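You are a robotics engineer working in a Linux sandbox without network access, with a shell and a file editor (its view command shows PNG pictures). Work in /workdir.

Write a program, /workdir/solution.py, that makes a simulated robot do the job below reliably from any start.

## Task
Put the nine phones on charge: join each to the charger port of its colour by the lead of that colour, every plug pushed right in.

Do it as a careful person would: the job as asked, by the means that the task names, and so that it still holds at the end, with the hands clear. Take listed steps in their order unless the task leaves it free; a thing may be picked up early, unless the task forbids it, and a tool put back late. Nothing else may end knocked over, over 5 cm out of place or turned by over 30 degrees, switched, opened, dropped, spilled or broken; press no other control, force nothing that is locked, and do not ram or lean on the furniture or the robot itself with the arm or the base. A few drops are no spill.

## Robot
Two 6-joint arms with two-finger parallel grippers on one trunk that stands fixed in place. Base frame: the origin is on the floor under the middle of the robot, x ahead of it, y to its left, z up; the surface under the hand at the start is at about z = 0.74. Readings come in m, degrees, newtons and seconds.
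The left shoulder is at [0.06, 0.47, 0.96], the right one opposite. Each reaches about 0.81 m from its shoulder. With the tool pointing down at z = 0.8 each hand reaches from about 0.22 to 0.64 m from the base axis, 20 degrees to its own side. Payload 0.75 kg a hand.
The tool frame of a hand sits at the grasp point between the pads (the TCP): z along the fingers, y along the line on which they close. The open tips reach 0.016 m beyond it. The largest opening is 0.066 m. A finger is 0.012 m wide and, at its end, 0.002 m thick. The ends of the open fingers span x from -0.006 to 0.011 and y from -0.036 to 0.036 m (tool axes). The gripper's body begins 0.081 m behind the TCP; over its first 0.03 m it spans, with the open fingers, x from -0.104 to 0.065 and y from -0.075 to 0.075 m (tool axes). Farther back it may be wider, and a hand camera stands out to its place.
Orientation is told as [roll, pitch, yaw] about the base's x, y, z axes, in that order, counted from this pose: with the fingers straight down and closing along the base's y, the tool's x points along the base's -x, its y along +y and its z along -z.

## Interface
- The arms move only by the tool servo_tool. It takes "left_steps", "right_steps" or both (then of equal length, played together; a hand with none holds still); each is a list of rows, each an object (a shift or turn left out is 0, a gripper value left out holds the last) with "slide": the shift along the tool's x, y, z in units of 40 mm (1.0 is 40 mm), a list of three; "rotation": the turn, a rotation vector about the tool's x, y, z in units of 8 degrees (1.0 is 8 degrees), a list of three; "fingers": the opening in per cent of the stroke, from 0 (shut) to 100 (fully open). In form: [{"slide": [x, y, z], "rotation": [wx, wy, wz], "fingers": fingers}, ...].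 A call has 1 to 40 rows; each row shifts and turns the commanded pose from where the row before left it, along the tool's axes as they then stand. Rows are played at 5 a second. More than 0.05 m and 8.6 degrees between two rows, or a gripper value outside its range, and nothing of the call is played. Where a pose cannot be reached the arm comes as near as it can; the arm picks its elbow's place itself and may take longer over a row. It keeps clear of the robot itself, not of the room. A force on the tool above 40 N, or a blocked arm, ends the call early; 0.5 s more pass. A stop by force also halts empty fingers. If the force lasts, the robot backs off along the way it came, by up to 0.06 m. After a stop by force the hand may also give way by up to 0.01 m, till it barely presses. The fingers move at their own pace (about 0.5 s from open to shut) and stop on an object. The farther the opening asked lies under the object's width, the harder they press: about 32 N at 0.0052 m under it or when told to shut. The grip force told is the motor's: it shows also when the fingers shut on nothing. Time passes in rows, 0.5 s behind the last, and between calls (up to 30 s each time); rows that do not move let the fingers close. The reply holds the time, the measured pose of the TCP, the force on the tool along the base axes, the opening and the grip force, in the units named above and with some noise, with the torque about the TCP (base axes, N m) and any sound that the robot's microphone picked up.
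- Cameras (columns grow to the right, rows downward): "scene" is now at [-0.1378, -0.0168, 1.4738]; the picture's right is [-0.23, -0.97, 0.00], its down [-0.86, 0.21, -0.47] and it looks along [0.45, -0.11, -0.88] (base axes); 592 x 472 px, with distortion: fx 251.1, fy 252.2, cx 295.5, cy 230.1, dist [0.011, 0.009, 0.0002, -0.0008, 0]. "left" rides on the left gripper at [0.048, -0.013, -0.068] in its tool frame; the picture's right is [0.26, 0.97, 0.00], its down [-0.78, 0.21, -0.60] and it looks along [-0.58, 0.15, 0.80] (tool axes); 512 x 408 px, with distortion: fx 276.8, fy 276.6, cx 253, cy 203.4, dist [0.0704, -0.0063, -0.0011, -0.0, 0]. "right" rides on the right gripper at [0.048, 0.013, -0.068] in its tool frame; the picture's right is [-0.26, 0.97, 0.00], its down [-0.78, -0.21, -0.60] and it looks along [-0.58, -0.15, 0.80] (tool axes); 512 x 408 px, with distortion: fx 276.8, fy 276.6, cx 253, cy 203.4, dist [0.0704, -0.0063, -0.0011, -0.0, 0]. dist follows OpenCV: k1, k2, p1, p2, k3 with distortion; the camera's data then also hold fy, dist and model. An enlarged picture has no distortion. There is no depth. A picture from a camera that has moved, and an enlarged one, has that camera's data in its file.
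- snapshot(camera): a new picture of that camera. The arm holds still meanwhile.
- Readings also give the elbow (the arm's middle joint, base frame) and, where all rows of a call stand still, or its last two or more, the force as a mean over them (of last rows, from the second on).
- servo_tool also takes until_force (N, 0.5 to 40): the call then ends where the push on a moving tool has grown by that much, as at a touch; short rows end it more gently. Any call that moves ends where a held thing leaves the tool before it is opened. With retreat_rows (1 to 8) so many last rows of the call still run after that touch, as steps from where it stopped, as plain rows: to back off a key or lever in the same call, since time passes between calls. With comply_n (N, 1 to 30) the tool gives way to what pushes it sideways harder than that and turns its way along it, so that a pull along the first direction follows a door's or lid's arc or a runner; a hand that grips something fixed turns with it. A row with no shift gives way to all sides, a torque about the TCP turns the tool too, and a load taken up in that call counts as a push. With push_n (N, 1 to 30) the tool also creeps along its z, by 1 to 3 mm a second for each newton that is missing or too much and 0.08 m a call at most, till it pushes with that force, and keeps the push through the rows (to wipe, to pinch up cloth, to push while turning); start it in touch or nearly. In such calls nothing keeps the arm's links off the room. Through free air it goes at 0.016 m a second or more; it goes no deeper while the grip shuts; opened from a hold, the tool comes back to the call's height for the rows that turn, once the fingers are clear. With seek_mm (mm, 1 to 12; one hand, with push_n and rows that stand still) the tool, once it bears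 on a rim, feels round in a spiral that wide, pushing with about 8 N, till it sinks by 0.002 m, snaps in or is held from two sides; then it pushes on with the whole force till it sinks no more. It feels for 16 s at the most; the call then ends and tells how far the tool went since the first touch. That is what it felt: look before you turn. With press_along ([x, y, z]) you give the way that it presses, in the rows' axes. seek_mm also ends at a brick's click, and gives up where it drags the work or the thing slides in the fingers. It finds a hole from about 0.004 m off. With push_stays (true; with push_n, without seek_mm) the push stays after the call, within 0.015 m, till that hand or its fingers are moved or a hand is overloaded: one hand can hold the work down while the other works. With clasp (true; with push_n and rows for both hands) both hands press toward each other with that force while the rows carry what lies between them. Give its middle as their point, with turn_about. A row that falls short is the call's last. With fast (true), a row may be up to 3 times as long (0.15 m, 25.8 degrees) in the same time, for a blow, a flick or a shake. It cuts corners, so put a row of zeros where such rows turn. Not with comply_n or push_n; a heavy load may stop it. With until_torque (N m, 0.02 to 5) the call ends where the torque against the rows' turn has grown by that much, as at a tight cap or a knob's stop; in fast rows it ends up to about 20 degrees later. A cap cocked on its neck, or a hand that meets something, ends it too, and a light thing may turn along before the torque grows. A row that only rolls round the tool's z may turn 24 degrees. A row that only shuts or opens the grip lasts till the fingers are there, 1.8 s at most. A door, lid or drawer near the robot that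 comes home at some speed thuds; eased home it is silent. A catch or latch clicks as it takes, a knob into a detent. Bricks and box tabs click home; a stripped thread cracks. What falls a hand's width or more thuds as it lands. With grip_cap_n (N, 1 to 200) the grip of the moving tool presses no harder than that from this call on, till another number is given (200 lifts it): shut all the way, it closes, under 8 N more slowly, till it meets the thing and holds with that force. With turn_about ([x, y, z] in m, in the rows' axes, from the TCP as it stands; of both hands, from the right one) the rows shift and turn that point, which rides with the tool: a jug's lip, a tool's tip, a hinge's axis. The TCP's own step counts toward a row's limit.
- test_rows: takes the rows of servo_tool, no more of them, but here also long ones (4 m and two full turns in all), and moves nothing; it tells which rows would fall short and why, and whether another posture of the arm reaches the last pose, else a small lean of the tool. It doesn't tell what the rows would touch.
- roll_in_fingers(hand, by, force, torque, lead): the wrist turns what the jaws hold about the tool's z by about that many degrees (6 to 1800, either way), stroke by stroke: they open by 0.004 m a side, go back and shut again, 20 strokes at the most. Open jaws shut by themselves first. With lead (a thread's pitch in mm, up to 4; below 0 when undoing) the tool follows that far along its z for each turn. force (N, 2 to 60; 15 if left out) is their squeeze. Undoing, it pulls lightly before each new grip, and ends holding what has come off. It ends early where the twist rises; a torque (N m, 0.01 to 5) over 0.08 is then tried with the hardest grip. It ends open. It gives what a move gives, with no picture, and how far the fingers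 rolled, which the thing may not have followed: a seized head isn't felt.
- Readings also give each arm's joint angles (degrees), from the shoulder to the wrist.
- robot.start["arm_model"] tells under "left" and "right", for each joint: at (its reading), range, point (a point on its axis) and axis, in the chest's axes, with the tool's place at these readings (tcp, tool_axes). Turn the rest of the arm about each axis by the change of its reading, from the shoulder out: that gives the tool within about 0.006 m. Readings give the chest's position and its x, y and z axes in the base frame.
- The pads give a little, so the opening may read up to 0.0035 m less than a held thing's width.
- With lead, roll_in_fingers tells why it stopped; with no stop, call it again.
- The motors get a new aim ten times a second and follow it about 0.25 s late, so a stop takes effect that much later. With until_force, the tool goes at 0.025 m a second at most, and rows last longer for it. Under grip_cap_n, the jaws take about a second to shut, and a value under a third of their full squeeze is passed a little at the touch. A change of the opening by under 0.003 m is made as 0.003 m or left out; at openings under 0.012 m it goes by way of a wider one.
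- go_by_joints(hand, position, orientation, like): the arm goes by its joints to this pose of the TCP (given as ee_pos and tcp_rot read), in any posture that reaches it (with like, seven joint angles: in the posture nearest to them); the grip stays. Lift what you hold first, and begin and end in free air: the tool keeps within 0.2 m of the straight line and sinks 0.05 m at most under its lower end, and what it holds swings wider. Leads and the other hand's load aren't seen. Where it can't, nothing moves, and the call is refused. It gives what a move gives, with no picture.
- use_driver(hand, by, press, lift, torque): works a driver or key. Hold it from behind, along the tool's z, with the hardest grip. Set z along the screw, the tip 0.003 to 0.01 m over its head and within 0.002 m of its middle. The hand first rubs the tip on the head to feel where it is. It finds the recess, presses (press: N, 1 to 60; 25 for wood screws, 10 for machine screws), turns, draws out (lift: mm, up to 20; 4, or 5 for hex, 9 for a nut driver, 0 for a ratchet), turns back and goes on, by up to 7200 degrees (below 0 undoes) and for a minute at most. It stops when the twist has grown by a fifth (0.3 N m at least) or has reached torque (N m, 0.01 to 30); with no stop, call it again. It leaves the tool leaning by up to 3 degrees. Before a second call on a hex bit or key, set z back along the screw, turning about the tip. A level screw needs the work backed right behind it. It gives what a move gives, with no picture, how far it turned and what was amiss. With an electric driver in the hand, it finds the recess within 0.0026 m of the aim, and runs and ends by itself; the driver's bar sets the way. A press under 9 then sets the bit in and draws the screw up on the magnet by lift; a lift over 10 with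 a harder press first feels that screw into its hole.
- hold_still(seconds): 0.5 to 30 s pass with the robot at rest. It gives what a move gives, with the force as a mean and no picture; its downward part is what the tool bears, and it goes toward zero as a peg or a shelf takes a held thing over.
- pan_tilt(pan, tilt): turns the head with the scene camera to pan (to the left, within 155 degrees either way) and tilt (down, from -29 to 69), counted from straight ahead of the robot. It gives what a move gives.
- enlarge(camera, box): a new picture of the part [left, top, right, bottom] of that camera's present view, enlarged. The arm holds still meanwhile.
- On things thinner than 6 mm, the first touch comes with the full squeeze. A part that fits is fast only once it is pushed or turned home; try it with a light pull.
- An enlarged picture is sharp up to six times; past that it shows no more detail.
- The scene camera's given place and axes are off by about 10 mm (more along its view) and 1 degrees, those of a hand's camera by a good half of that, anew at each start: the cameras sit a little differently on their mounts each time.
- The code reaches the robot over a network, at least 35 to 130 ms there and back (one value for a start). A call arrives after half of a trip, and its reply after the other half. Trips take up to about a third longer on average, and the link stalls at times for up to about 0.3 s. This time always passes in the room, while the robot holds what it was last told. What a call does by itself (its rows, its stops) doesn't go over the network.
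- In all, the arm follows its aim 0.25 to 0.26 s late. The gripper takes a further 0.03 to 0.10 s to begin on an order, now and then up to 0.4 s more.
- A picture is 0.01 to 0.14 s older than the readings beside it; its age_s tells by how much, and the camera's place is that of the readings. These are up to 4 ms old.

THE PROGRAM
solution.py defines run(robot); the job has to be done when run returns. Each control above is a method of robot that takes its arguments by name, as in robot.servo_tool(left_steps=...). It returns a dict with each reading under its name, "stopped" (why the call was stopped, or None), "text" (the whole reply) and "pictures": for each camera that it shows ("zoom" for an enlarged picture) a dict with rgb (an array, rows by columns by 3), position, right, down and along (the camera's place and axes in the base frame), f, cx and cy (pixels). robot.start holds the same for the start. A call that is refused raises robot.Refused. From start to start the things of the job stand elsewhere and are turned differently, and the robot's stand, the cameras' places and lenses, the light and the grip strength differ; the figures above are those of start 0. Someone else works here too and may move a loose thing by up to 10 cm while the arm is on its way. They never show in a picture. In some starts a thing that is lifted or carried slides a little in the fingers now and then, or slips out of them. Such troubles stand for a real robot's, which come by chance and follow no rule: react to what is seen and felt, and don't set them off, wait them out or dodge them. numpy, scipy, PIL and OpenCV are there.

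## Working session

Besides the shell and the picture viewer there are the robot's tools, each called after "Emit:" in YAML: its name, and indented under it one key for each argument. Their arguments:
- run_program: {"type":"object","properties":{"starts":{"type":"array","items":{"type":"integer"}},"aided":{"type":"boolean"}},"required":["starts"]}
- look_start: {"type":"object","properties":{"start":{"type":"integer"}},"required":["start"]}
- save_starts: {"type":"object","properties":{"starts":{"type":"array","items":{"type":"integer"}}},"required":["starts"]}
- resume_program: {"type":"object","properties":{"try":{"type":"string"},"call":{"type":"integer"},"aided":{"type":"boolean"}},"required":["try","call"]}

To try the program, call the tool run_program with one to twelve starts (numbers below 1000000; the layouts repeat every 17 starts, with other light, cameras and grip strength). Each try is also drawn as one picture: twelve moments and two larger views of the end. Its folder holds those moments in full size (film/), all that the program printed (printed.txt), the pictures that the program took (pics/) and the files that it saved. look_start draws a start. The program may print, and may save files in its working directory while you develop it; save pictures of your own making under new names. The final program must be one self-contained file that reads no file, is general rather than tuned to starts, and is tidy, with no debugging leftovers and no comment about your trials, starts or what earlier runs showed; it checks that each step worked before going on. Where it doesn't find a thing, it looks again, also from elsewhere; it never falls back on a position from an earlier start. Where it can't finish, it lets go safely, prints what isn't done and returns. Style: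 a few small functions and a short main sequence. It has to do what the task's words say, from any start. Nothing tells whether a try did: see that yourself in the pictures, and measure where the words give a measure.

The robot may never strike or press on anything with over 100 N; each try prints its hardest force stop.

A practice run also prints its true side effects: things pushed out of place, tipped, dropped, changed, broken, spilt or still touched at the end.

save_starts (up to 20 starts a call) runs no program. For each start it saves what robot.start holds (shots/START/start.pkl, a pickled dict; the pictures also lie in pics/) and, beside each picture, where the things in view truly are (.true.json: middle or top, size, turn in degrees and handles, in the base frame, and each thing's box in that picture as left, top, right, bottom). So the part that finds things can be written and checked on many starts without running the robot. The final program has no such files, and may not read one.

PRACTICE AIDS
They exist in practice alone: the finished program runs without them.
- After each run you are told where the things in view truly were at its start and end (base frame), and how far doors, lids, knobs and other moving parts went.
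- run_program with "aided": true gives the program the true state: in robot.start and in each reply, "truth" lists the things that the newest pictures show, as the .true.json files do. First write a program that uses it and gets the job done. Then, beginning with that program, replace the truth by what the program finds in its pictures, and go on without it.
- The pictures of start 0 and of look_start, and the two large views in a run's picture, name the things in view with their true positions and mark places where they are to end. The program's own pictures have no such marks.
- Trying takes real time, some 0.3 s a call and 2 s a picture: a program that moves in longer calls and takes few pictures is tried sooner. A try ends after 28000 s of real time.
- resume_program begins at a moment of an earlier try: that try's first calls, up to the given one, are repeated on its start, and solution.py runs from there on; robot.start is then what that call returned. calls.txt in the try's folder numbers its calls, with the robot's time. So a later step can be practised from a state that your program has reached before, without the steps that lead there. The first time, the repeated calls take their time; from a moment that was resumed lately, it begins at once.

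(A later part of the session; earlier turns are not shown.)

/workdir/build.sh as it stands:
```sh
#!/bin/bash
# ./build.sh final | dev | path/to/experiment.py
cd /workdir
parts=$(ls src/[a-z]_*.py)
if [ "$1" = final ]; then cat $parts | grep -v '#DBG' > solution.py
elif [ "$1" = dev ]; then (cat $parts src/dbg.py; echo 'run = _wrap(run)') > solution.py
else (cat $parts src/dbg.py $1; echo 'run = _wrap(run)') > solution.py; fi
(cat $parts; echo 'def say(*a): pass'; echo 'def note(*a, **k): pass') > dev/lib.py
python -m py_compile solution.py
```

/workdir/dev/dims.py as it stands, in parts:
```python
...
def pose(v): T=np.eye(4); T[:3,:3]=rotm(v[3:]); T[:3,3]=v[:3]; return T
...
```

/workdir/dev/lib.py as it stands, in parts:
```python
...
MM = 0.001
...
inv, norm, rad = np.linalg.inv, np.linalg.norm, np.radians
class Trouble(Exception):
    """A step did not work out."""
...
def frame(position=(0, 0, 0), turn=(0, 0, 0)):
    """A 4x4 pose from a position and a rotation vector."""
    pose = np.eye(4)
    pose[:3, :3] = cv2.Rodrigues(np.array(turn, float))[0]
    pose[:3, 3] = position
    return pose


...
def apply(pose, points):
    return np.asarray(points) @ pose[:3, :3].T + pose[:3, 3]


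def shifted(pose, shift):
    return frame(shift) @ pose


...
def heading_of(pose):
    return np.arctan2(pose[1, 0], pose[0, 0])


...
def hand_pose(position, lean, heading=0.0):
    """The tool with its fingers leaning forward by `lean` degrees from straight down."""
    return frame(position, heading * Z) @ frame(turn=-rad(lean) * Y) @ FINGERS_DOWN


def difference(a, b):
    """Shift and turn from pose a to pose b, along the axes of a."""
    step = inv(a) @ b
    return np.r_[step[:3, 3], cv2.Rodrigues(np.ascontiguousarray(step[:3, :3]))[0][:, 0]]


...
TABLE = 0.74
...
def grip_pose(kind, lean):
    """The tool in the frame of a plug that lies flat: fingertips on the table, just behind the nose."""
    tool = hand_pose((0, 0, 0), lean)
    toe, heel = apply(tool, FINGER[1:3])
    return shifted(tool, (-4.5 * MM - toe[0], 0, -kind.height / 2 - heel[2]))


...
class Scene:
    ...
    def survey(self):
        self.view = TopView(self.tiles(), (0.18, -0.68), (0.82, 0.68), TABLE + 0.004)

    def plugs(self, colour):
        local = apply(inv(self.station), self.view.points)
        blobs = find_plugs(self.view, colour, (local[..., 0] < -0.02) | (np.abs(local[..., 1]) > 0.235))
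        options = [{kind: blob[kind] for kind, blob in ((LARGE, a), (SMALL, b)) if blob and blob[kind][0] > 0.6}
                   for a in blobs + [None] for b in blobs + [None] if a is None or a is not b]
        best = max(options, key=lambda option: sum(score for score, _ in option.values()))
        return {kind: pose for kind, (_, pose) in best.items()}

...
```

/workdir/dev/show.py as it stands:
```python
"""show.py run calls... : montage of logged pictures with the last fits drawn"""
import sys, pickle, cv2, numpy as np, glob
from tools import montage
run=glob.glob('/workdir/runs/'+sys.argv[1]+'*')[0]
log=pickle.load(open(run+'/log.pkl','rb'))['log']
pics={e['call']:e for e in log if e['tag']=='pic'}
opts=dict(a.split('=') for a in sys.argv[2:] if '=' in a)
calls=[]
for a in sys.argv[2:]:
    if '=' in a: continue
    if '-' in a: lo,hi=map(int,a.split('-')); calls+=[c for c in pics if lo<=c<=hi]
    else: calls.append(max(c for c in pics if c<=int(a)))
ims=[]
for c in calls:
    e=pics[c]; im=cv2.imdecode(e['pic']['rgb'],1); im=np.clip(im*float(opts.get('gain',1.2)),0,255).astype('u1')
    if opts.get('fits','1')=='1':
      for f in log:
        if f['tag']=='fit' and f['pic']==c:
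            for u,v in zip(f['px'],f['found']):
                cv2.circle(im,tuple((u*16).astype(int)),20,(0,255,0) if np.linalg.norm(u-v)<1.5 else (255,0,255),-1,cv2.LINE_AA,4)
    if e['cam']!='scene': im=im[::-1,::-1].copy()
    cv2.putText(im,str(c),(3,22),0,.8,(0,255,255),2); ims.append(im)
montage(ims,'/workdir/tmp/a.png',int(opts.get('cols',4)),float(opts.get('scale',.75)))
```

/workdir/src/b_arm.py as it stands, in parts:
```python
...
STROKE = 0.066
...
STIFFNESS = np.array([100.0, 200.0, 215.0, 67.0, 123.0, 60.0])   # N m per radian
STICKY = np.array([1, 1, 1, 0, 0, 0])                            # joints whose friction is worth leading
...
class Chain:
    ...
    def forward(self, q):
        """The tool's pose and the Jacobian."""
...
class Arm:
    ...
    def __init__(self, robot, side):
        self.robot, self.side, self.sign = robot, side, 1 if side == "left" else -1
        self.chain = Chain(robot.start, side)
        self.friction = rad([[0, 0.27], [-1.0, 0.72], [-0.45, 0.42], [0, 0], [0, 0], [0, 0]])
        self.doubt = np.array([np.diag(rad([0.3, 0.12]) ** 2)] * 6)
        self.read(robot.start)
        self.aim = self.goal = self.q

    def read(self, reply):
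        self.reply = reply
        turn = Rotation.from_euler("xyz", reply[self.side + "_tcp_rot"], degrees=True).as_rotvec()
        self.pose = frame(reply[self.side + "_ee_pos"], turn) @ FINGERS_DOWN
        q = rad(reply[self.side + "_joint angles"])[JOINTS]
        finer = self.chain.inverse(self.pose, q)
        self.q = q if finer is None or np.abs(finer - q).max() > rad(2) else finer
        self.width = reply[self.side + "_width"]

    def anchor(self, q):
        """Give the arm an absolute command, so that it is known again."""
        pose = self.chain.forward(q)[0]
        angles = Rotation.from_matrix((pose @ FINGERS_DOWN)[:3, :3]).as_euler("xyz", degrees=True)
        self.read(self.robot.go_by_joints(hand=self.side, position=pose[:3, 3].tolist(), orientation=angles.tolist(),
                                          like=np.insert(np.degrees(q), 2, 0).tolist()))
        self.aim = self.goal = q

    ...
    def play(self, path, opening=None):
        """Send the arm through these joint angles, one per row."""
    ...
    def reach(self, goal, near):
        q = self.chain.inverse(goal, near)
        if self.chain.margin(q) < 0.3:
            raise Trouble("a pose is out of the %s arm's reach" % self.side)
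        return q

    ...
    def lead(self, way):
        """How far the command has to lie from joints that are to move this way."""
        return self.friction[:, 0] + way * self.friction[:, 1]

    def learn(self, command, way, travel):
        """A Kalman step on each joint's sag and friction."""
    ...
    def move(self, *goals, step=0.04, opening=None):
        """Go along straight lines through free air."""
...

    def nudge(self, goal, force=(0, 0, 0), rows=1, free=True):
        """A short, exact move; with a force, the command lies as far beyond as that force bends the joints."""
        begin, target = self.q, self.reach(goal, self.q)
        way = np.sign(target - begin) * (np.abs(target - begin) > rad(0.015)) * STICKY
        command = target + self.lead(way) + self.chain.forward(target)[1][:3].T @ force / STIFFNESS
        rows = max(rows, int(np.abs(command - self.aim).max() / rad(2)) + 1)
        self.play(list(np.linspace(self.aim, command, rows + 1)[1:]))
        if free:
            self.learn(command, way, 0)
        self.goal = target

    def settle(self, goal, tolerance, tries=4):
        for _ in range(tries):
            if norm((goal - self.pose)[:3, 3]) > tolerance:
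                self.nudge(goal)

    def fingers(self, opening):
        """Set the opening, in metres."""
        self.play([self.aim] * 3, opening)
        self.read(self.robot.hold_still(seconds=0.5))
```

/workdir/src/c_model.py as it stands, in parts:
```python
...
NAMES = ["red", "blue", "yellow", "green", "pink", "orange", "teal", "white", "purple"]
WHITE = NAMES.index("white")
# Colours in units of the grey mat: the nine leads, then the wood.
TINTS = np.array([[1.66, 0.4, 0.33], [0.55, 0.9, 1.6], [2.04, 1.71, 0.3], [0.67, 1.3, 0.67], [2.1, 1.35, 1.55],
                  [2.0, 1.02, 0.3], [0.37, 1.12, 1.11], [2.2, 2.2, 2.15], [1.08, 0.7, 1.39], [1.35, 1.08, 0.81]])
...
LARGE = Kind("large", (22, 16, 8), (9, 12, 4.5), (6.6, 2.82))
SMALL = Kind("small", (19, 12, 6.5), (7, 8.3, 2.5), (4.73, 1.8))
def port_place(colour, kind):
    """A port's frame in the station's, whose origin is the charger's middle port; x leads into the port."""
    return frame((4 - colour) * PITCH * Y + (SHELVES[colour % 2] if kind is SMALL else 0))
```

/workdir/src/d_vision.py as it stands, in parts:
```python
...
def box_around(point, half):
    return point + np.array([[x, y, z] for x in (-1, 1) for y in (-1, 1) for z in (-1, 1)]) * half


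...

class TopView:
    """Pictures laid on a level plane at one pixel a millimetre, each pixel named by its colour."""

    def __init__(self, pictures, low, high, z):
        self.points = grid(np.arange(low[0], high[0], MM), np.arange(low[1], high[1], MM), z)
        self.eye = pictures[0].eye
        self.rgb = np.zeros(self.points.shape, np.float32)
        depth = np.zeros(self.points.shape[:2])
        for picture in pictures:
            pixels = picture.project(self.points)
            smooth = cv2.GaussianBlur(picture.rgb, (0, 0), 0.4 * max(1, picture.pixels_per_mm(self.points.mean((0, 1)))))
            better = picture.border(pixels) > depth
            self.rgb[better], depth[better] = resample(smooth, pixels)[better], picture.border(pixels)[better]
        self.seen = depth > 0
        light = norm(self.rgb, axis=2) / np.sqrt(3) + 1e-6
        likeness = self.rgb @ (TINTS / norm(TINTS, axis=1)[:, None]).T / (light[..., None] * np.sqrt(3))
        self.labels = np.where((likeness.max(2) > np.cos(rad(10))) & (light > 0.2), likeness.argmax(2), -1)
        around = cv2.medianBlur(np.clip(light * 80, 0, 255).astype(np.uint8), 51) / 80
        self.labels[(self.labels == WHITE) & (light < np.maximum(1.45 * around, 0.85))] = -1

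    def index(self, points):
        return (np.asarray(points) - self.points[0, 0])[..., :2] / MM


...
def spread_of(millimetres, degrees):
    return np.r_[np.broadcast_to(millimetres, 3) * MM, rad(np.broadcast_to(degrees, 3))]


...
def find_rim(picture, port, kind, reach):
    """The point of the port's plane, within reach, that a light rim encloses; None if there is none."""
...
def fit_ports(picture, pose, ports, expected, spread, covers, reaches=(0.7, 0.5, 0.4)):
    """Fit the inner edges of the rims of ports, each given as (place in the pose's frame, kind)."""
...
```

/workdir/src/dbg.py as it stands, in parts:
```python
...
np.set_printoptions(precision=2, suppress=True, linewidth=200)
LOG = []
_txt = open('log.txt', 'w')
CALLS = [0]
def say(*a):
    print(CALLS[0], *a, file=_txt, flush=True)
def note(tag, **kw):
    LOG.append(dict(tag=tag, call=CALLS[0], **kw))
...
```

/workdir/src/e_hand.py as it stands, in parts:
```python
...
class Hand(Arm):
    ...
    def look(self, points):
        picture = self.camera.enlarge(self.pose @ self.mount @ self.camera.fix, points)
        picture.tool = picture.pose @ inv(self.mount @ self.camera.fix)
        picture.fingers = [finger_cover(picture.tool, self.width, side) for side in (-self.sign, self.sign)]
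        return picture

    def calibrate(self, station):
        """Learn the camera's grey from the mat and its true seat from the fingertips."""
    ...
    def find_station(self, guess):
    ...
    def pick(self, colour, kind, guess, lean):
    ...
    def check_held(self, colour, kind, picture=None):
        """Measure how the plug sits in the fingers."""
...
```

```bash
cd /workdir; python - <<'EOF'
p='src/d_vision.py'; s=open(p).read()
old=s[s.index("        light = norm(self.rgb, axis=2)"):s.index("    def index(self")]
new='''        self.labels = name_colours(self.rgb)

'''
s=s.replace(old,new)
s=s.replace('''class TopView:''','''def name_colours(rgb):
    """For each pixel the index of its tint, or -1; glare may have added white to a lead's colour."""
    light = norm(rgb, axis=2) / np.sqrt(3) + 1e-6
    labels, best = np.full(light.shape, -1), np.full(light.shape, np.cos(rad(10)))
    for colour, tint in enumerate(TINTS):
        for glare in (0, 0.35, 0.8) if colour != WOOD else (0,):
            shade = tint + glare
            likeness = rgb @ np.float32(shade / norm(shade)) / (light * np.sqrt(3))
            better = (likeness > best) & (light > (0.4 * norm(shade) if glare else 0.2))
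            labels[better], best[better] = colour, likeness[better]
    around = cv2.medianBlur(np.clip(light * 80, 0, 255).astype(np.uint8), 51) / 80
    labels[(labels == WHITE) & (light < np.maximum(1.45 * around, 0.85))] = -1
    return labels


class TopView:''')
open(p,'w').write(s)
p='src/c_model.py'; s=open(p).read()
s=s.replace('WHITE = NAMES.index("white")','WHITE, WOOD = NAMES.index("white"), len(NAMES)')
open(p,'w').write(s)

p='src/b_arm.py'; s=open(p).read()
old=s[s.index("    def nudge(self"):s.index("    def settle(self")]
new='''    def glide(self, command, rows=1):
        rows = max(rows, int(np.abs(command - self.aim).max() / rad(2)) + 1)
        self.play(list(np.linspace(self.aim, command, rows + 1)[1:]))

    def nudge(self, goal, free=True):
        """A short, exact move."""
        self.goal = self.reach(goal, self.q)
        way = np.sign(self.goal - self.q) * (np.abs(self.goal - self.q) > rad(0.015)) * STICKY
        self.glide(self.goal + self.lead(way))
        if free:
            self.learn(self.aim, way, 0)

    def push(self, goal, along, force):
        """Bear toward the goal: the command lies as far beyond it as this force bends the joints."""
        self.goal = self.reach(goal, self.q)
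        jacobian = self.chain.forward(self.goal)[1]
        way = np.clip(np.linalg.solve(jacobian, np.r_[along, 0, 0, 0]) / 0.3, -1, 1) * STICKY
        self.glide(self.goal + self.lead(way) + jacobian[:3].T @ force / STIFFNESS, 2)

    def relax(self):
        """Bring the command back to where the arm is."""
        self.goal = self.q
        self.glide(self.q + self.lead(0), 3)

'''
s=s.replace(old,new)
s=s.replace('''        self.width = reply[self.side + "_width"]
''','''        self.width = reply[self.side + "_width"]
        self.heard += reply.get("heard") or ""
''').replace("        self.read(robot.start)\n",'        self.heard = ""\n        self.read(robot.start)\n')
open(p,'w').write(s)

p='src/e_hand.py'; s=open(p).read()
s=s.replace('''        return picture

    def calibrate''','''        note('cam', pose=picture.pose, grey=self.camera.grey, tool=picture.tool, fingers=picture.fingers, width=self.width) #DBG
        return picture

    def calibrate''')
s+='''
    def nose_at(self, port, kind):
        """Where the tip of the held plug is, in the port's frame."""
        return apply(inv(port) @ self.pose @ self.held, kind.nose * X)

    def pose_for(self, port, kind, tip):
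        return port @ frame(np.array(tip) - kind.nose * X) @ inv(self.held)

    def watch(self, colour, kind, port, reach):
        """Measure the held plug and its port in one picture; returns the port's pose, or None."""
        picture = self.look(np.r_[apply(self.pose @ self.held, box_around(kind.middle, [0.016, 0.008, 0.005])),
                                  apply(port, box_around(0, [0, 0.008 + reach, 0.005 + reach]))])
        self.check_held(colour, kind, picture)
        plug, begin, spread = picture.tool @ self.held, port.copy(), spread_of(0.5, 0.1)
        if reach:
            middle, spread = find_rim(picture, port, kind, reach), spread_of(5, (1.5, 0.4, 0.4))
            if middle is None:
                return None
            begin[:3, 3] = middle
        covers = picture.fingers + [apply(plug, kind.body), apply(plug, kind.metal)]
        seen, share = fit_ports(picture, begin, [(np.eye(4), kind)], port, spread, covers, (1, 0.7, 0.5, 0.4))
        say('   port', round(share, 2), difference(port, seen) * U, 'nose', self.nose_at(seen, kind) * 1e3) #DBG
        return seen if share > 0.5 else None

    def approach(self, colour, kind):
        """Bring the held plug's tip to the mouth of its port."""
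        port = self.station @ port_place(colour, kind)
        self.move(self.pose_for(port, kind, (-0.03, 0, 0.02)), self.pose_for(port, kind, (-0.022, 0, -0.002)), step=0.02)
        port = self.watch(colour, kind, port, 0.01)
        if port is None:
            raise Trouble("the %s %s port is not in view" % (NAMES[colour], kind.name))
        for gap in (15, 10, 6, 3):
            self.nudge(self.pose_for(port, kind, -gap * MM * X))
            if gap in (10, 3):
                seen = self.watch(colour, kind, port, 0.002 if gap == 10 else 0)
                port = port if seen is None else seen
        self.station[:3, 3] += (port - self.station @ port_place(colour, kind))[:3, 3]
        self.nudge(self.pose_for(port, kind, (0, 0, 0)), free=False)
        return port

    def press(self, colour, kind, port):
        """Push the plug home, harder step by step."""
        self.heard, along = "", port[:3, 0]
        for force in range(2, 36, 3):
            tip = self.nose_at(port, kind)
            self.push(self.pose_for(port, kind, (tip[0] + 2 * MM) * X), along, force * along)
            say('   press', force, self.nose_at(port, kind) * 1e3, self.reply[self.side + '_contact_force'], self.heard) #DBG
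            self.watch(colour, kind, port, 0) #DBG
            if "snap" in self.heard:
                break
        self.relax()
        say('   relaxed', self.nose_at(port, kind) * 1e3, self.reply[self.side + '_contact_force'], self.heard) #DBG
'''
open(p,'w').write(s)
p='src/dbg.py'; s=open(p).read()
s=s.replace("LOG = []","LOG = []\nU = np.array([1e3, 1e3, 1e3, 57.3, 57.3, 57.3])")
open(p,'w').write(s)
EOF
sed -i "s/echo 'def say(\*a): pass';/echo 'def say(*a): pass'; echo 'U = np.array([1e3, 1e3, 1e3, 57.3, 57.3, 57.3])';/" build.sh
cat > dev/e10.py <<'EOF'
def finish(H, colour, kind):
    port = H.approach(colour, kind)
    H.press(colour, kind, port)
    H.check_held(colour, kind)
    H.fingers(kind.width + 0.01)
    H.move(shifted(H.pose, (-0.01, 0, 0.035)), step=0.02)
    H.look(box_around(port[:3, 3], 0.025))
    H.move(shifted(H.pose, 0.1 * Z), H.rest)
def run(robot):
    L, R = Hand(robot, 'left'), Hand(robot, 'right')
    for H in (L, R):
        H.move(H.rest); H.anchor(H.goal)
    S = Scene(robot); S.survey()
    L.calibrate(S.station); L.find_station(S.station)
    for colour in (0, 2):
        L.pick(colour, LARGE, S.plugs(colour)[LARGE], 30)
        port = L.station @ port_place(colour, LARGE)
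        top = port @ frame((0.06, 0, 0.24)) @ inv(L.held)
        L.move(shifted(L.pose, (1.0 - L.pose[2, 3]) * Z), top, port @ frame((0.06, 0, 0.19)) @ inv(L.held))
        finish(L, colour, LARGE); S.survey()
        g = S.plugs(colour); say({k.name: (v[:3, 3], np.degrees(heading_of(v))) for k, v in g.items()})
        L.pick(colour, SMALL, g[SMALL], 30)
        L.move(shifted(L.pose, (-0.01, 0, 0.07)), step=0.02)
        finish(L, colour, SMALL); S.survey()
EOF
./build.sh dev/e10.py
```

```text
(no output)
```

Emit:
run_program:
  starts: [0,1]

```text
start 0: the program ran to its end; ended at 75 s after 87 calls; force stops 0; side effects: ch red lead c is still touched; picture: runs/018_start0/film.png
truly, at the start (base frame, m): red charging lead middle [0.26, 0.075, 0.742]; red large plug middle [0.326, 0.123, 0.744], turned -69.0 degrees; red small plug middle [0.34, 0.083, 0.743], turned -69.0 degrees; blue charging lead middle [0.573, -0.361, 0.742]; blue large plug middle [0.65, -0.334, 0.744], turned -86.0 degrees; blue small plug middle [0.651, -0.376, 0.743], turned -86.0 degrees; yellow charging lead middle [0.312, 0.298, 0.742]; yellow large plug middle [0.392, 0.316, 0.744], turned -92.0 degrees; yellow small plug middle [0.388, 0.274, 0.743], turned -92.0 degrees; green charging lead middle [0.425, -0.475, 0.742]; green large plug middle [0.497, -0.435, 0.744], turned -76.0 degrees; green small plug middle [0.505, -0.476, 0.743], turned -76.0 degrees; pink charging lead middle [0.272, -0.255, 0.742]; pink large plug middle [0.347, -0.224, 0.744], turned -82.0 degrees; pink small plug middle [0.351, -0.265, 0.743], turned -82.0 degrees; orange charging lead middle [0.614, 0.234, 0.742]
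truly, at the end (base frame, m): red charging lead middle [0.4, 0.095, 0.771]; red large plug middle [0.469, 0.103, 0.762], turned -90.0 degrees; red small plug middle [0.482, 0.103, 0.794], turned -91.0 degrees; blue charging lead middle [0.573, -0.361, 0.742]; blue large plug middle [0.65, -0.334, 0.744], turned -86.0 degrees; blue small plug middle [0.651, -0.376, 0.743], turned -86.0 degrees; yellow charging lead middle [0.312, 0.298, 0.742]; yellow large plug middle [0.392, 0.316, 0.744], turned -92.0 degrees; yellow small plug middle [0.388, 0.274, 0.743], turned -92.0 degrees; green charging lead middle [0.425, -0.475, 0.742]; green large plug middle [0.497, -0.435, 0.744], turned -76.0 degrees; green small plug middle [0.505, -0.476, 0.743], turned -76.0 degrees; pink charging lead middle [0.272, -0.255, 0.742]; pink large plug middle [0.347, -0.224, 0.744], turned -82.0 degrees; pink small plug middle [0.351, -0.265, 0.743], turned -82.0 degrees; orange charging lead middle [0.614, 0.234, 0.742]
Traceback (most recent call last):
  File "solution.py", line 850, in run
    try: main(Spy(robot))
         ~~~~^^^^^^^^^^^^
  File "solution.py", line 880, in run
    finish(L, colour, SMALL); S.survey()
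    ~~~~~~^^^^^^^^^^^^^^^^^^
  File "solution.py", line 858, in finish
    port = H.approach(colour, kind)
  File "solution.py", line 769, in approach
    raise Trouble("the %s %s port is not in view" % (NAMES[colour], kind.name))
<run_path>.Trouble: the red small port is not in view

start 1: the program ran to its end; ended at 25 s after 32 calls; force stops 0; side effects: none; picture: runs/018_start1/film.png
truly, at the start (base frame, m): red charging lead middle [0.256, 0.225, 0.742]; red large plug middle [0.336, 0.243, 0.744], turned -92.0 degrees; red small plug middle [0.332, 0.201, 0.743], turned -92.0 degrees; blue charging lead middle [0.425, -0.268, 0.742]; blue large plug middle [0.484, -0.236, 0.744], turned -74.0 degrees; blue small plug middle [0.493, -0.277, 0.743], turned -74.0 degrees; yellow charging lead middle [0.317, 0.405, 0.742]; yellow large plug middle [0.392, 0.438, 0.744], turned -81.0 degrees; yellow small plug middle [0.397, 0.396, 0.743], turned -81.0 degrees; green charging lead middle [0.449, -0.407, 0.742]; green large plug middle [0.523, -0.372, 0.744], turned -79.0 degrees; pink charging lead middle [0.307, -0.14, 0.742]; pink large plug middle [0.385, -0.114, 0.744], turned -86.0 degrees; pink small plug middle [0.385, -0.156, 0.743], turned -86.0 degrees; orange charging lead middle [0.603, 0.286, 0.742]; orange large plug middle [0.665, 0.335, 0.744], turned -61.0 degrees
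truly, at the end (base frame, m): red charging lead middle [0.256, 0.225, 0.742]; red large plug middle [0.336, 0.243, 0.744], turned -92.0 degrees; red small plug middle [0.332, 0.201, 0.743], turned -92.0 degrees; blue charging lead middle [0.425, -0.268, 0.742]; blue large plug middle [0.484, -0.236, 0.744], turned -74.0 degrees; blue small plug middle [0.493, -0.277, 0.743], turned -74.0 degrees; yellow charging lead middle [0.317, 0.405, 0.742]; yellow large plug middle [0.392, 0.438, 0.744], turned -81.0 degrees; yellow small plug middle [0.397, 0.396, 0.743], turned -81.0 degrees; green charging lead middle [0.449, -0.407, 0.742]; green large plug middle [0.523, -0.372, 0.744], turned -79.0 degrees; green small plug middle [0.529, -0.414, 0.743], turned -79.0 degrees; pink charging lead middle [0.307, -0.14, 0.742]; pink large plug middle [0.385, -0.114, 0.744], turned -86.0 degrees; pink small plug middle [0.385, -0.156, 0.743], turned -86.0 degrees; orange charging lead middle [0.603, 0.286, 0.742]
Traceback (most recent call last):
  File "solution.py", line 850, in run
    try: main(Spy(robot))
         ~~~~^^^^^^^^^^^^
  File "solution.py", line 872, in run
    L.pick(colour, LARGE, S.plugs(colour)[LARGE], 30)
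    ~~~~~~^^^^^^^^^^^^^^^^^^^^^^^^^^^^^^^^^^^^^^^^^^^
  File "solution.py", line 718, in pick
    raise Trouble("the %s %s plug has moved" % (NAMES[colour], kind.name))
<run_path>.Trouble: the red large plug has moved
```

```bash
cd /workdir; cat runs/018_start0/log.txt | grep -v -e File -e '~~' | cut -c1-170;  head -12 runs/018_start1/log.txt; cd dev; python show.py 018_start1 25-32 cols=5 scale=0.6; cp ../tmp/a.png ../tmp/b.png; python show.py 018_start0 66-87 cols=5 scale=0.6
```

```text
19 left fingers 0.89 [ 7.89 -0.8  -4.12  0.3  -0.13 -0.18]
22 left fingers 0.92 [-0.37  0.1   0.87  0.08 -0.1   0.05]
24    rough 0.61 [484. -64. 760.] [505. -70. 760.]
25    station 6 5 0.8 [478.91 -66.77 760.38] [-0.72  0.48 -0.35]
29    spot 0.91 0.95 [-2.26 -0.52  1.63  1.3   3.76 -1.16] [337.05 134.47 744.  ]
30    spot 0.68 0.25 [ 6.06  0.04 -5.11 -1.97 -0.06  1.09] [349.46  90.4  744.  ]
32    near 0.92 [ 1.11 -2.07  0.54 -0.29 -0.2   0.08]
34    at grip [-0.49 -0.18  0.41  0.05 -0.09 -0.09]
37    held 0.97 [ 1.6  -0.16 -0.7   0.02 -0.84  0.15] 0.0149
40    held 0.98 [-0.09  0.01 -0.01 -0.05 -0.22  0.1 ] 0.0149
40    port 0.93 [ 3.92  2.69  5.19  0.24 -0.01 -0.  ] nose [-25.85  -2.48  -6.54]
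43    held 1.0 [-0.03 -0.05 -0.02 -0.04  0.14 -0.13] 0.0149
43    port 0.88 [ 0.13 -0.48  0.09 -0.11  0.    0.01] nose [-10.36   0.46  -0.81]
46    held 0.99 [ 0.01  0.03  0.02  0.01 -0.01  0.09] 0.0149
46    port 1.0 [-0.04 -0.17 -0.15 -0.   -0.    0.  ] nose [-3.34  0.1  -0.04]
48    press 2 [ 1.29  0.19 -0.55] [-8.7, 6.9, 3.1] 
49    held 0.97 [-0.04  0.01  0.03  0.03 -0.02  0.07] 0.0149
49    port 0.0 [ 0. -0.  0.  0.  0.  0.] nose [ 1.25  0.21 -0.52]
50    press 5 [ 2.51 -0.27 -0.41] [-10.0, 7.1, 1.8] 
51    held 0.96 [ 0.    0.01 -0.    0.01 -0.01  0.03] 0.0149
51    port 0.0 [ 0. -0.  0.  0.  0.  0.] nose [ 2.51 -0.25 -0.41]
52    press 8 [ 2.86 -0.44 -0.5 ] [-15.4, 8.1, 2.7] 
53    held 0.95 [-0.02  0.    0.01 -0.    0.02  0.02] 0.0149
53    port 0.0 [ 0. -0.  0.  0.  0.  0.] nose [ 2.84 -0.44 -0.49]
54    press 11 [ 3.87 -0.08 -0.53] [-15.9, 7.9, 1.2] 
55    held 0.97 [-0.02 -0.02  0.01 -0.01  0.01 -0.01] 0.0149
55    port 0.0 [ 0. -0.  0.  0.  0.  0.] nose [ 3.85 -0.11 -0.52]
56    press 14 [ 4.57 -0.26 -0.67] [-18.7, 9.4, 2.4] 
57    held 0.97 [-0.    0.01  0.   -0.01  0.    0.02] 0.0149
57    port 0.0 [ 0. -0.  0.  0.  0.  0.] nose [ 4.56 -0.24 -0.67]
58    press 17 [ 5.14 -0.28 -0.81] [-22.5, 10.2, 2.0] 
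59    held 0.96 [-0.    0.01 -0.01  0.02  0.03  0.02] 0.0149
59    port 0.0 [ 0. -0.  0.  0.  0.  0.] nose [ 5.14 -0.27 -0.82]
60   TEXT 49.9 heard: snap
60    press 20 [ 9.06  0.38 -0.43] [-19.7, 6.1, -2.0] snap
61    held 0.94 [-0.04  0.02 -0.02  0.06  0.16  0.13] 0.0149
61    port 0.0 [ 0. -0.  0.  0.  0.  0.] nose [ 9.02  0.42 -0.48]
62    relaxed [ 8.9   0.32 -0.33] [-1.1, -0.5, 0.2] snap
63    held 0.93 [ 0.    0.01  0.    0.01 -0.02  0.02] 0.0149
71 {'small': (array([0.47, 0.05, 0.74]), np.float64(-6.000000000000001))}
75    spot 0.88 0.94 [-0.93 -0.09  1.94 -0.21 -0.96  0.18] [460.45  52.01 743.25]
76    spot 0.69 0.37 [-0.89  0.67  0.88  1.05 -0.96  2.14] [498.   117.5  743.25]
78    near 0.91 [2.14 0.27 0.36 0.02 1.08 0.2 ]
81    at grip [ 0.27  0.46  0.4  -0.18 -0.02 -0.09]
84    held 0.71 [-1.16 -0.21 -0.27 -0.07 -0.15 -0.26] 0.0108
87    held 0.6 [-0.11  0.    0.09  0.07 -1.06 -0.01] 0.0108
87 Traceback (most recent call last):
    try: main(Spy(robot))
    finish(L, colour, SMALL); S.survey()
    port = H.approach(colour, kind)
    raise Trouble("the %s %s port is not in view" % (NAMES[colour], kind.name))
<run_path>.Trouble: the red small port is not in view

87 real 129 cpu 5
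19 left fingers 0.81 [ 6.99  1.61 -2.89 -0.01 -0.16  0.2 ]
22 left fingers 0.83 [-0.66  0.22  1.54  0.04 -0.15  0.05]
24    rough 0.73 [476.  48. 760.] [472.  36. 760.]
25    station 6 4 1.0 [471.71  47.62 753.45] [-2.3   4.01  4.94]
29    spot 0.88 0.98 [ 1.81  0.26 -0.99 -1.06  4.3  -0.89] [341.94 268.15 744.  ]
30    spot 0.64 0.29 [ 5.33  1.19 -2.63 -2.33 -0.39  2.71] [342. 223. 744.]
32    near 0.27 [-0.86  1.88 -0.02 -0.58  0.68 -1.  ]
32 Traceback (most recent call last):
  File "solution.py", line 850, in run
    try: main(Spy(robot))
         ~~~~^^^^^^^^^^^^
  File "solution.py", line 872, in run
```

View /workdir/tmp/a.png

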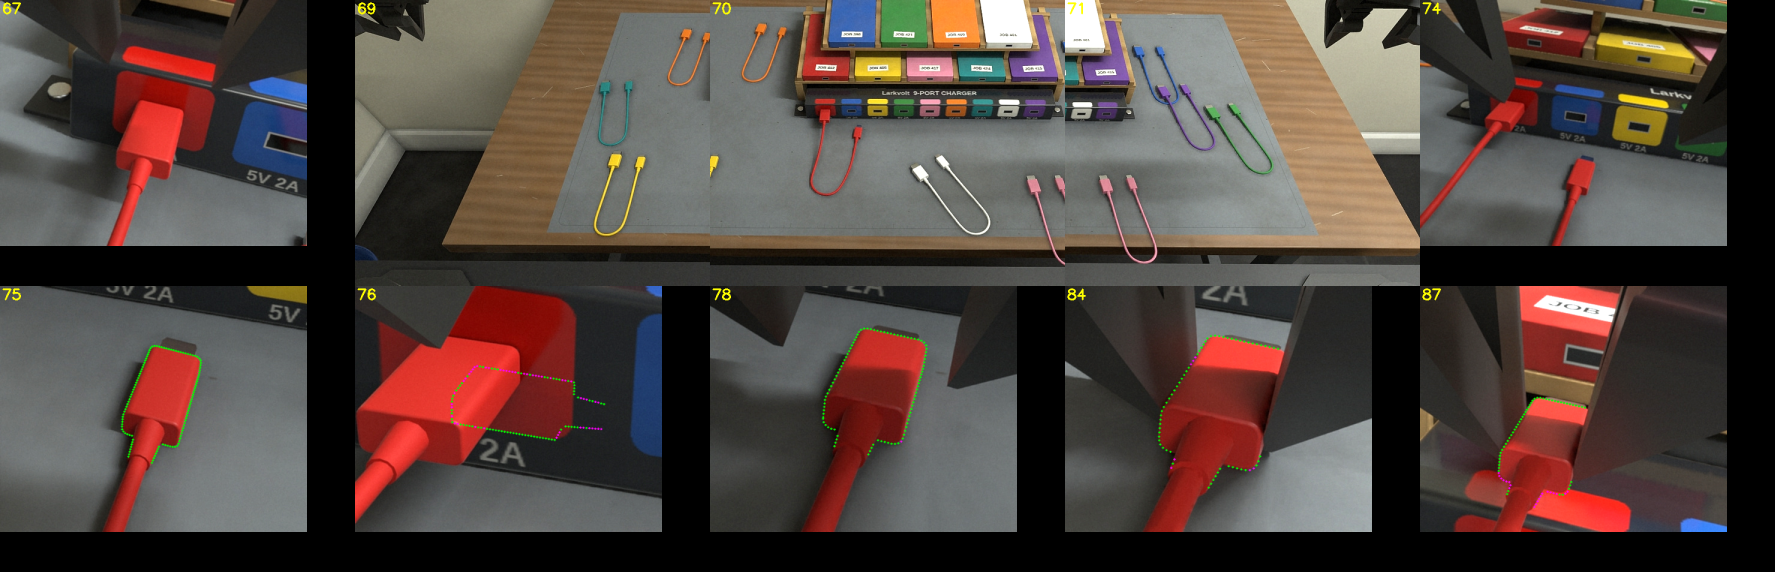

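View /workdir/tmp/b.png

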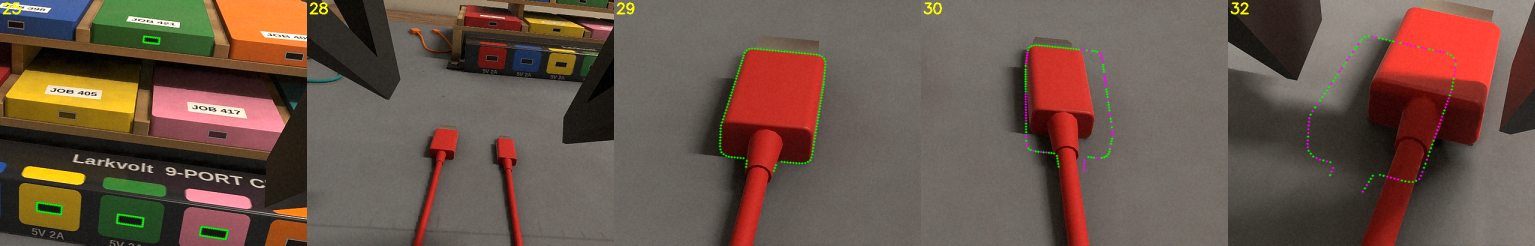

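```bash
cd /workdir
cat > dev/e11.py <<'EOF'
def run(robot):
    L, R = Hand(robot, 'left'), Hand(robot, 'right')
    for H in (L, R):
        H.move(H.rest); H.anchor(H.goal)
    S = Scene(robot); S.survey()
    note('station', pose=S.station)
    st = S.station[:3, 3]
    for H, cols in ((L, (0, 2)), (R, (1, 4))):
        H.calibrate(S.station)
        note('fix', side=H.side, fix=H.camera.fix, mount=H.mount)
        for dy, hd, lean, back, z in ((.15, 0, 25, .11, .89), (.15, -35, 25, .1, .88), (.15, 30, 25, .1, .88), (.15, 0, 35, .07, .84), (.12, 0, 10, .07, .93),
                                (.06, 0, 30, .1, .87), (.04, -30, 35, .09, .86), (.02, 0, 35, .06, .86), (.0, -20, 20, .11, .9), (.15, 0, 25, .11, .89)):
            y = H.sign * max(H.sign * st[1] + dy, dy - 0.04)
            aim = np.array([st[0] + .02, y, TABLE + .045]); hd = rad(hd) * H.sign
            goal = hand_pose((st[0] - back * np.cos(hd), y - back * np.sin(hd), z), lean, hd)
            try: H.move(goal, opening=STROKE)
            except Trouble as e: say(e, dy, hd); continue
            H.look(box_around(st, 0.25)); H.look(box_around(aim, [0.02, 0.07, 0.045]))
            note('view', side=H.side, q=H.q)
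        H.move(shifted(H.pose, 0.1 * Z))
        for colour in cols:
            g = S.plugs(colour).get(LARGE)
            if g is None: continue
            for hd, lean in ((0, 30), (-50, 25), (45, 25)):
                goal = shifted(g @ frame(turn=rad(hd) * Z) @ frame(-0.03 * X) @ grip_pose(LARGE, lean), 0.07 * Z)
                try: H.move(goal)
                except Trouble as e: say(e, colour, hd); continue
                H.look(box_around(apply(g, LARGE.middle), [0.045, 0.045, 0]))
                note('plug', side=H.side, q=H.q, colour=colour, guess=g)
            H.move(shifted(H.pose, 0.1 * Z))
        H.move(H.rest)
EOF
./build.sh dev/e11.py
```

```text
(no output)
```

Emit:
run_program:
  starts: [1,2,3,5]
  aided: true

```text
start 1: the program ran to its end; ended at 54 s after 65 calls; force stops 0; side effects: none; picture: runs/019_start1/film.png
truly, at the start (base frame, m): red charging lead middle [0.256, 0.225, 0.742]; red large plug middle [0.336, 0.243, 0.744], turned -92.0 degrees; red small plug middle [0.332, 0.201, 0.743], turned -92.0 degrees; blue charging lead middle [0.425, -0.268, 0.742]; blue large plug middle [0.484, -0.236, 0.744], turned -74.0 degrees; blue small plug middle [0.493, -0.277, 0.743], turned -74.0 degrees; yellow charging lead middle [0.317, 0.405, 0.742]; yellow large plug middle [0.392, 0.438, 0.744], turned -81.0 degrees; yellow small plug middle [0.397, 0.396, 0.743], turned -81.0 degrees; green charging lead middle [0.449, -0.407, 0.742]; green large plug middle [0.523, -0.372, 0.744], turned -79.0 degrees; pink charging lead middle [0.307, -0.14, 0.742]; pink large plug middle [0.385, -0.114, 0.744], turned -86.0 degrees; pink small plug middle [0.385, -0.156, 0.743], turned -86.0 degrees; orange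 charging lead middle [0.603, 0.286, 0.742]; orange large plug middle [0.665, 0.335, 0.744], turned -61.0 degrees
truly, at the end (base frame, m): red charging lead middle [0.256, 0.225, 0.742]; red large plug middle [0.336, 0.243, 0.744], turned -92.0 degrees; red small plug middle [0.332, 0.201, 0.743], turned -92.0 degrees; blue charging lead middle [0.425, -0.268, 0.742]; blue large plug middle [0.484, -0.236, 0.744], turned -74.0 degrees; blue small plug middle [0.493, -0.277, 0.743], turned -74.0 degrees; yellow charging lead middle [0.317, 0.405, 0.742]; yellow large plug middle [0.392, 0.438, 0.744], turned -81.0 degrees; yellow small plug middle [0.397, 0.396, 0.743], turned -81.0 degrees; green charging lead middle [0.449, -0.407, 0.742]; green large plug middle [0.523, -0.372, 0.744], turned -79.0 degrees; green small plug middle [0.529, -0.414, 0.743], turned -79.0 degrees; pink charging lead middle [0.307, -0.14, 0.742]; pink large plug middle [0.385, -0.114, 0.744], turned -86.0 degrees; pink small plug middle [0.385, -0.156, 0.743], turned -86.0 degrees; orange charging lead middle [0.603, 0.286, 0.742]
(most recent call last):
  File "solution.py", line 850, in run
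    try: main(Spy(robot))
         ~~~~^^^^^^^^^^^^
  File "solution.py", line 887, in run
    H.move(H.rest)
    ~~~~~~^^^^^^^^
  File "solution.py", line 215, in move
    begin, path = self.q, self.line(goals, step)
                          ~~~~~~~~~^^^^^^^^^^^^^
  File "solution.py", line 195, in line
    q = self.reach(between(begin, goal, (k + 1) / count), q)
  File "solution.py", line 185, in reach
    raise Trouble("a pose is out of the %s arm's reach" % self.side)
<run_path>.Trouble: a pose is out of the left arm's reach

start 2: the program ran to its end; ended at 112 s after 121 calls; force stops 0; side effects: none; picture: runs/019_start2/film.png
truly, at the start (base frame, m): red charging lead middle [0.239, 0.317, 0.742]; red large plug middle [0.319, 0.299, 0.744], turned -118.0 degrees; red small plug middle [0.297, 0.263, 0.743], turned -118.0 degrees; blue charging lead middle [0.498, -0.336, 0.742]; blue large plug middle [0.567, -0.292, 0.744], turned -72.0 degrees; blue small plug middle [0.577, -0.333, 0.743], turned -72.0 degrees; yellow charging lead middle [0.308, 0.342, 0.742]; yellow large plug middle [0.384, 0.359, 0.744], turned -84.0 degrees; yellow small plug middle [0.386, 0.317, 0.743], turned -84.0 degrees; green charging lead middle [0.482, -0.458, 0.742]; green large plug middle [0.556, -0.422, 0.744], turned -79.0 degrees; pink charging lead middle [0.236, -0.226, 0.742]; pink large plug middle [0.302, -0.179, 0.744], turned -69.0 degrees; pink small plug middle [0.315, -0.219, 0.743], turned -69.0 degrees; orange charging lead middle [0.409, 0.281, 0.742]; orange large plug middle [0.486, 0.308, 0.744], turned -86.0 degrees
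truly, at the end (base frame, m): red charging lead middle [0.239, 0.317, 0.742]; red large plug middle [0.319, 0.299, 0.744], turned -118.0 degrees; red small plug middle [0.297, 0.263, 0.743], turned -118.0 degrees; blue charging lead middle [0.498, -0.336, 0.742]; blue large plug middle [0.567, -0.292, 0.744], turned -72.0 degrees; blue small plug middle [0.577, -0.333, 0.743], turned -72.0 degrees; yellow charging lead middle [0.308, 0.342, 0.742]; yellow large plug middle [0.384, 0.359, 0.744], turned -84.0 degrees; yellow small plug middle [0.386, 0.317, 0.743], turned -84.0 degrees; green charging lead middle [0.482, -0.458, 0.742]; green large plug middle [0.556, -0.422, 0.744], turned -79.0 degrees; green small plug middle [0.562, -0.464, 0.743], turned -79.0 degrees; pink charging lead middle [0.236, -0.226, 0.742]; pink large plug middle [0.302, -0.179, 0.744], turned -69.0 degrees; pink small plug middle [0.315, -0.219, 0.743], turned -69.0 degrees; orange charging lead middle [0.409, 0.281, 0.742]

start 3: the program ran to its end; ended at 116 s after 121 calls; force stops 0; side effects: none; picture: runs/019_start3/film.png
truly, at the start (base frame, m): red charging lead middle [0.351, 0.195, 0.742]; red large plug middle [0.43, 0.214, 0.744], turned -92.0 degrees; red small plug middle [0.427, 0.172, 0.743], turned -92.0 degrees; blue charging lead middle [0.427, -0.264, 0.742]; blue large plug middle [0.508, -0.273, 0.744], turned -111.0 degrees; blue small plug middle [0.491, -0.311, 0.743], turned -111.0 degrees; yellow charging lead middle [0.363, 0.411, 0.742]; yellow large plug middle [0.445, 0.414, 0.744], turned -103.0 degrees; yellow small plug middle [0.433, 0.374, 0.743], turned -103.0 degrees; green charging lead middle [0.589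, -0.353, 0.742]; green large plug middle [0.67, -0.367, 0.744], turned -115.0 degrees; green small plug middle [0.65, -0.405, 0.743], turned -115.0 degrees; pink charging lead middle [0.292, -0.208, 0.742]; pink large plug middle [0.345, -0.145, 0.744], turned -55.0 degrees; pink small plug middle [0.367, -0.181, 0.743], turned -55.0 degrees; orange charging lead middle [0.514, 0.304, 0.742]
truly, at the end (base frame, m): red charging lead middle [0.351, 0.195, 0.742]; red large plug middle [0.43, 0.214, 0.744], turned -92.0 degrees; red small plug middle [0.427, 0.172, 0.743], turned -92.0 degrees; blue charging lead middle [0.427, -0.264, 0.742]; blue large plug middle [0.508, -0.273, 0.744], turned -111.0 degrees; blue small plug middle [0.491, -0.311, 0.743], turned -111.0 degrees; yellow charging lead middle [0.363, 0.411, 0.742]; yellow large plug middle [0.445, 0.414, 0.744], turned -103.0 degrees; yellow small plug middle [0.433, 0.374, 0.743], turned -103.0 degrees; green charging lead middle [0.589, -0.353, 0.742]; green large plug middle [0.67, -0.367, 0.744], turned -115.0 degrees; green small plug middle [0.65, -0.405, 0.743], turned -115.0 degrees; pink charging lead middle [0.292, -0.208, 0.742]; pink large plug middle [0.345, -0.145, 0.744], turned -55.0 degrees; pink small plug middle [0.367, -0.181, 0.743], turned -55.0 degrees; orange charging lead middle [0.514, 0.304, 0.742]

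start 5: the program ran to its end; ended at 107 s after 121 calls; force stops 0; side effects: none; picture: runs/019_start5/film.png
truly, at the start (base frame, m): red charging lead middle [0.295, 0.07, 0.742]; red large plug middle [0.36, 0.121, 0.744], turned -67.0 degrees; red small plug middle [0.374, 0.081, 0.743], turned -67.0 degrees; blue charging lead middle [0.414, -0.357, 0.745]; blue large plug middle [0.489, -0.324, 0.744], turned -82.0 degrees; blue small plug middle [0.492, -0.366, 0.743], turned -82.0 degrees; yellow charging lead middle [0.306, 0.385, 0.742]; yellow large plug middle [0.385, 0.364, 0.744], turned -119.0 degrees; yellow small plug middle [0.362, 0.329, 0.743], turned -119.0 degrees; green charging lead middle [0.543, -0.387, 0.742]; green large plug middle [0.616, -0.349, 0.744], turned -77.0 degrees; green small plug middle [0.623, -0.391, 0.743], turned -77.0 degrees; pink charging lead middle [0.319, -0.285, 0.742]; pink large plug middle [0.394, -0.317, 0.744], turned -128.0 degrees; pink small plug middle [0.367, -0.349, 0.743], turned -128.0 degrees; orange charging lead middle [0.579, 0.187, 0.742]
truly, at the end (base frame, m): red charging lead middle [0.295, 0.07, 0.742]; red large plug middle [0.36, 0.121, 0.744], turned -67.0 degrees; red small plug middle [0.374, 0.081, 0.743], turned -67.0 degrees; blue charging lead middle [0.414, -0.357, 0.745]; blue large plug middle [0.489, -0.324, 0.744], turned -82.0 degrees; blue small plug middle [0.492, -0.366, 0.743], turned -82.0 degrees; yellow charging lead middle [0.306, 0.385, 0.742]; yellow large plug middle [0.385, 0.364, 0.744], turned -119.0 degrees; yellow small plug middle [0.362, 0.329, 0.743], turned -119.0 degrees; green charging lead middle [0.543, -0.387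, 0.742]; green large plug middle [0.616, -0.349, 0.744], turned -77.0 degrees; green small plug middle [0.623, -0.391, 0.743], turned -77.0 degrees; pink charging lead middle [0.319, -0.285, 0.742]; pink large plug middle [0.394, -0.317, 0.744], turned -128.0 degrees; pink small plug middle [0.367, -0.349, 0.743], turned -128.0 degrees; orange charging lead middle [0.579, 0.187, 0.742]
```

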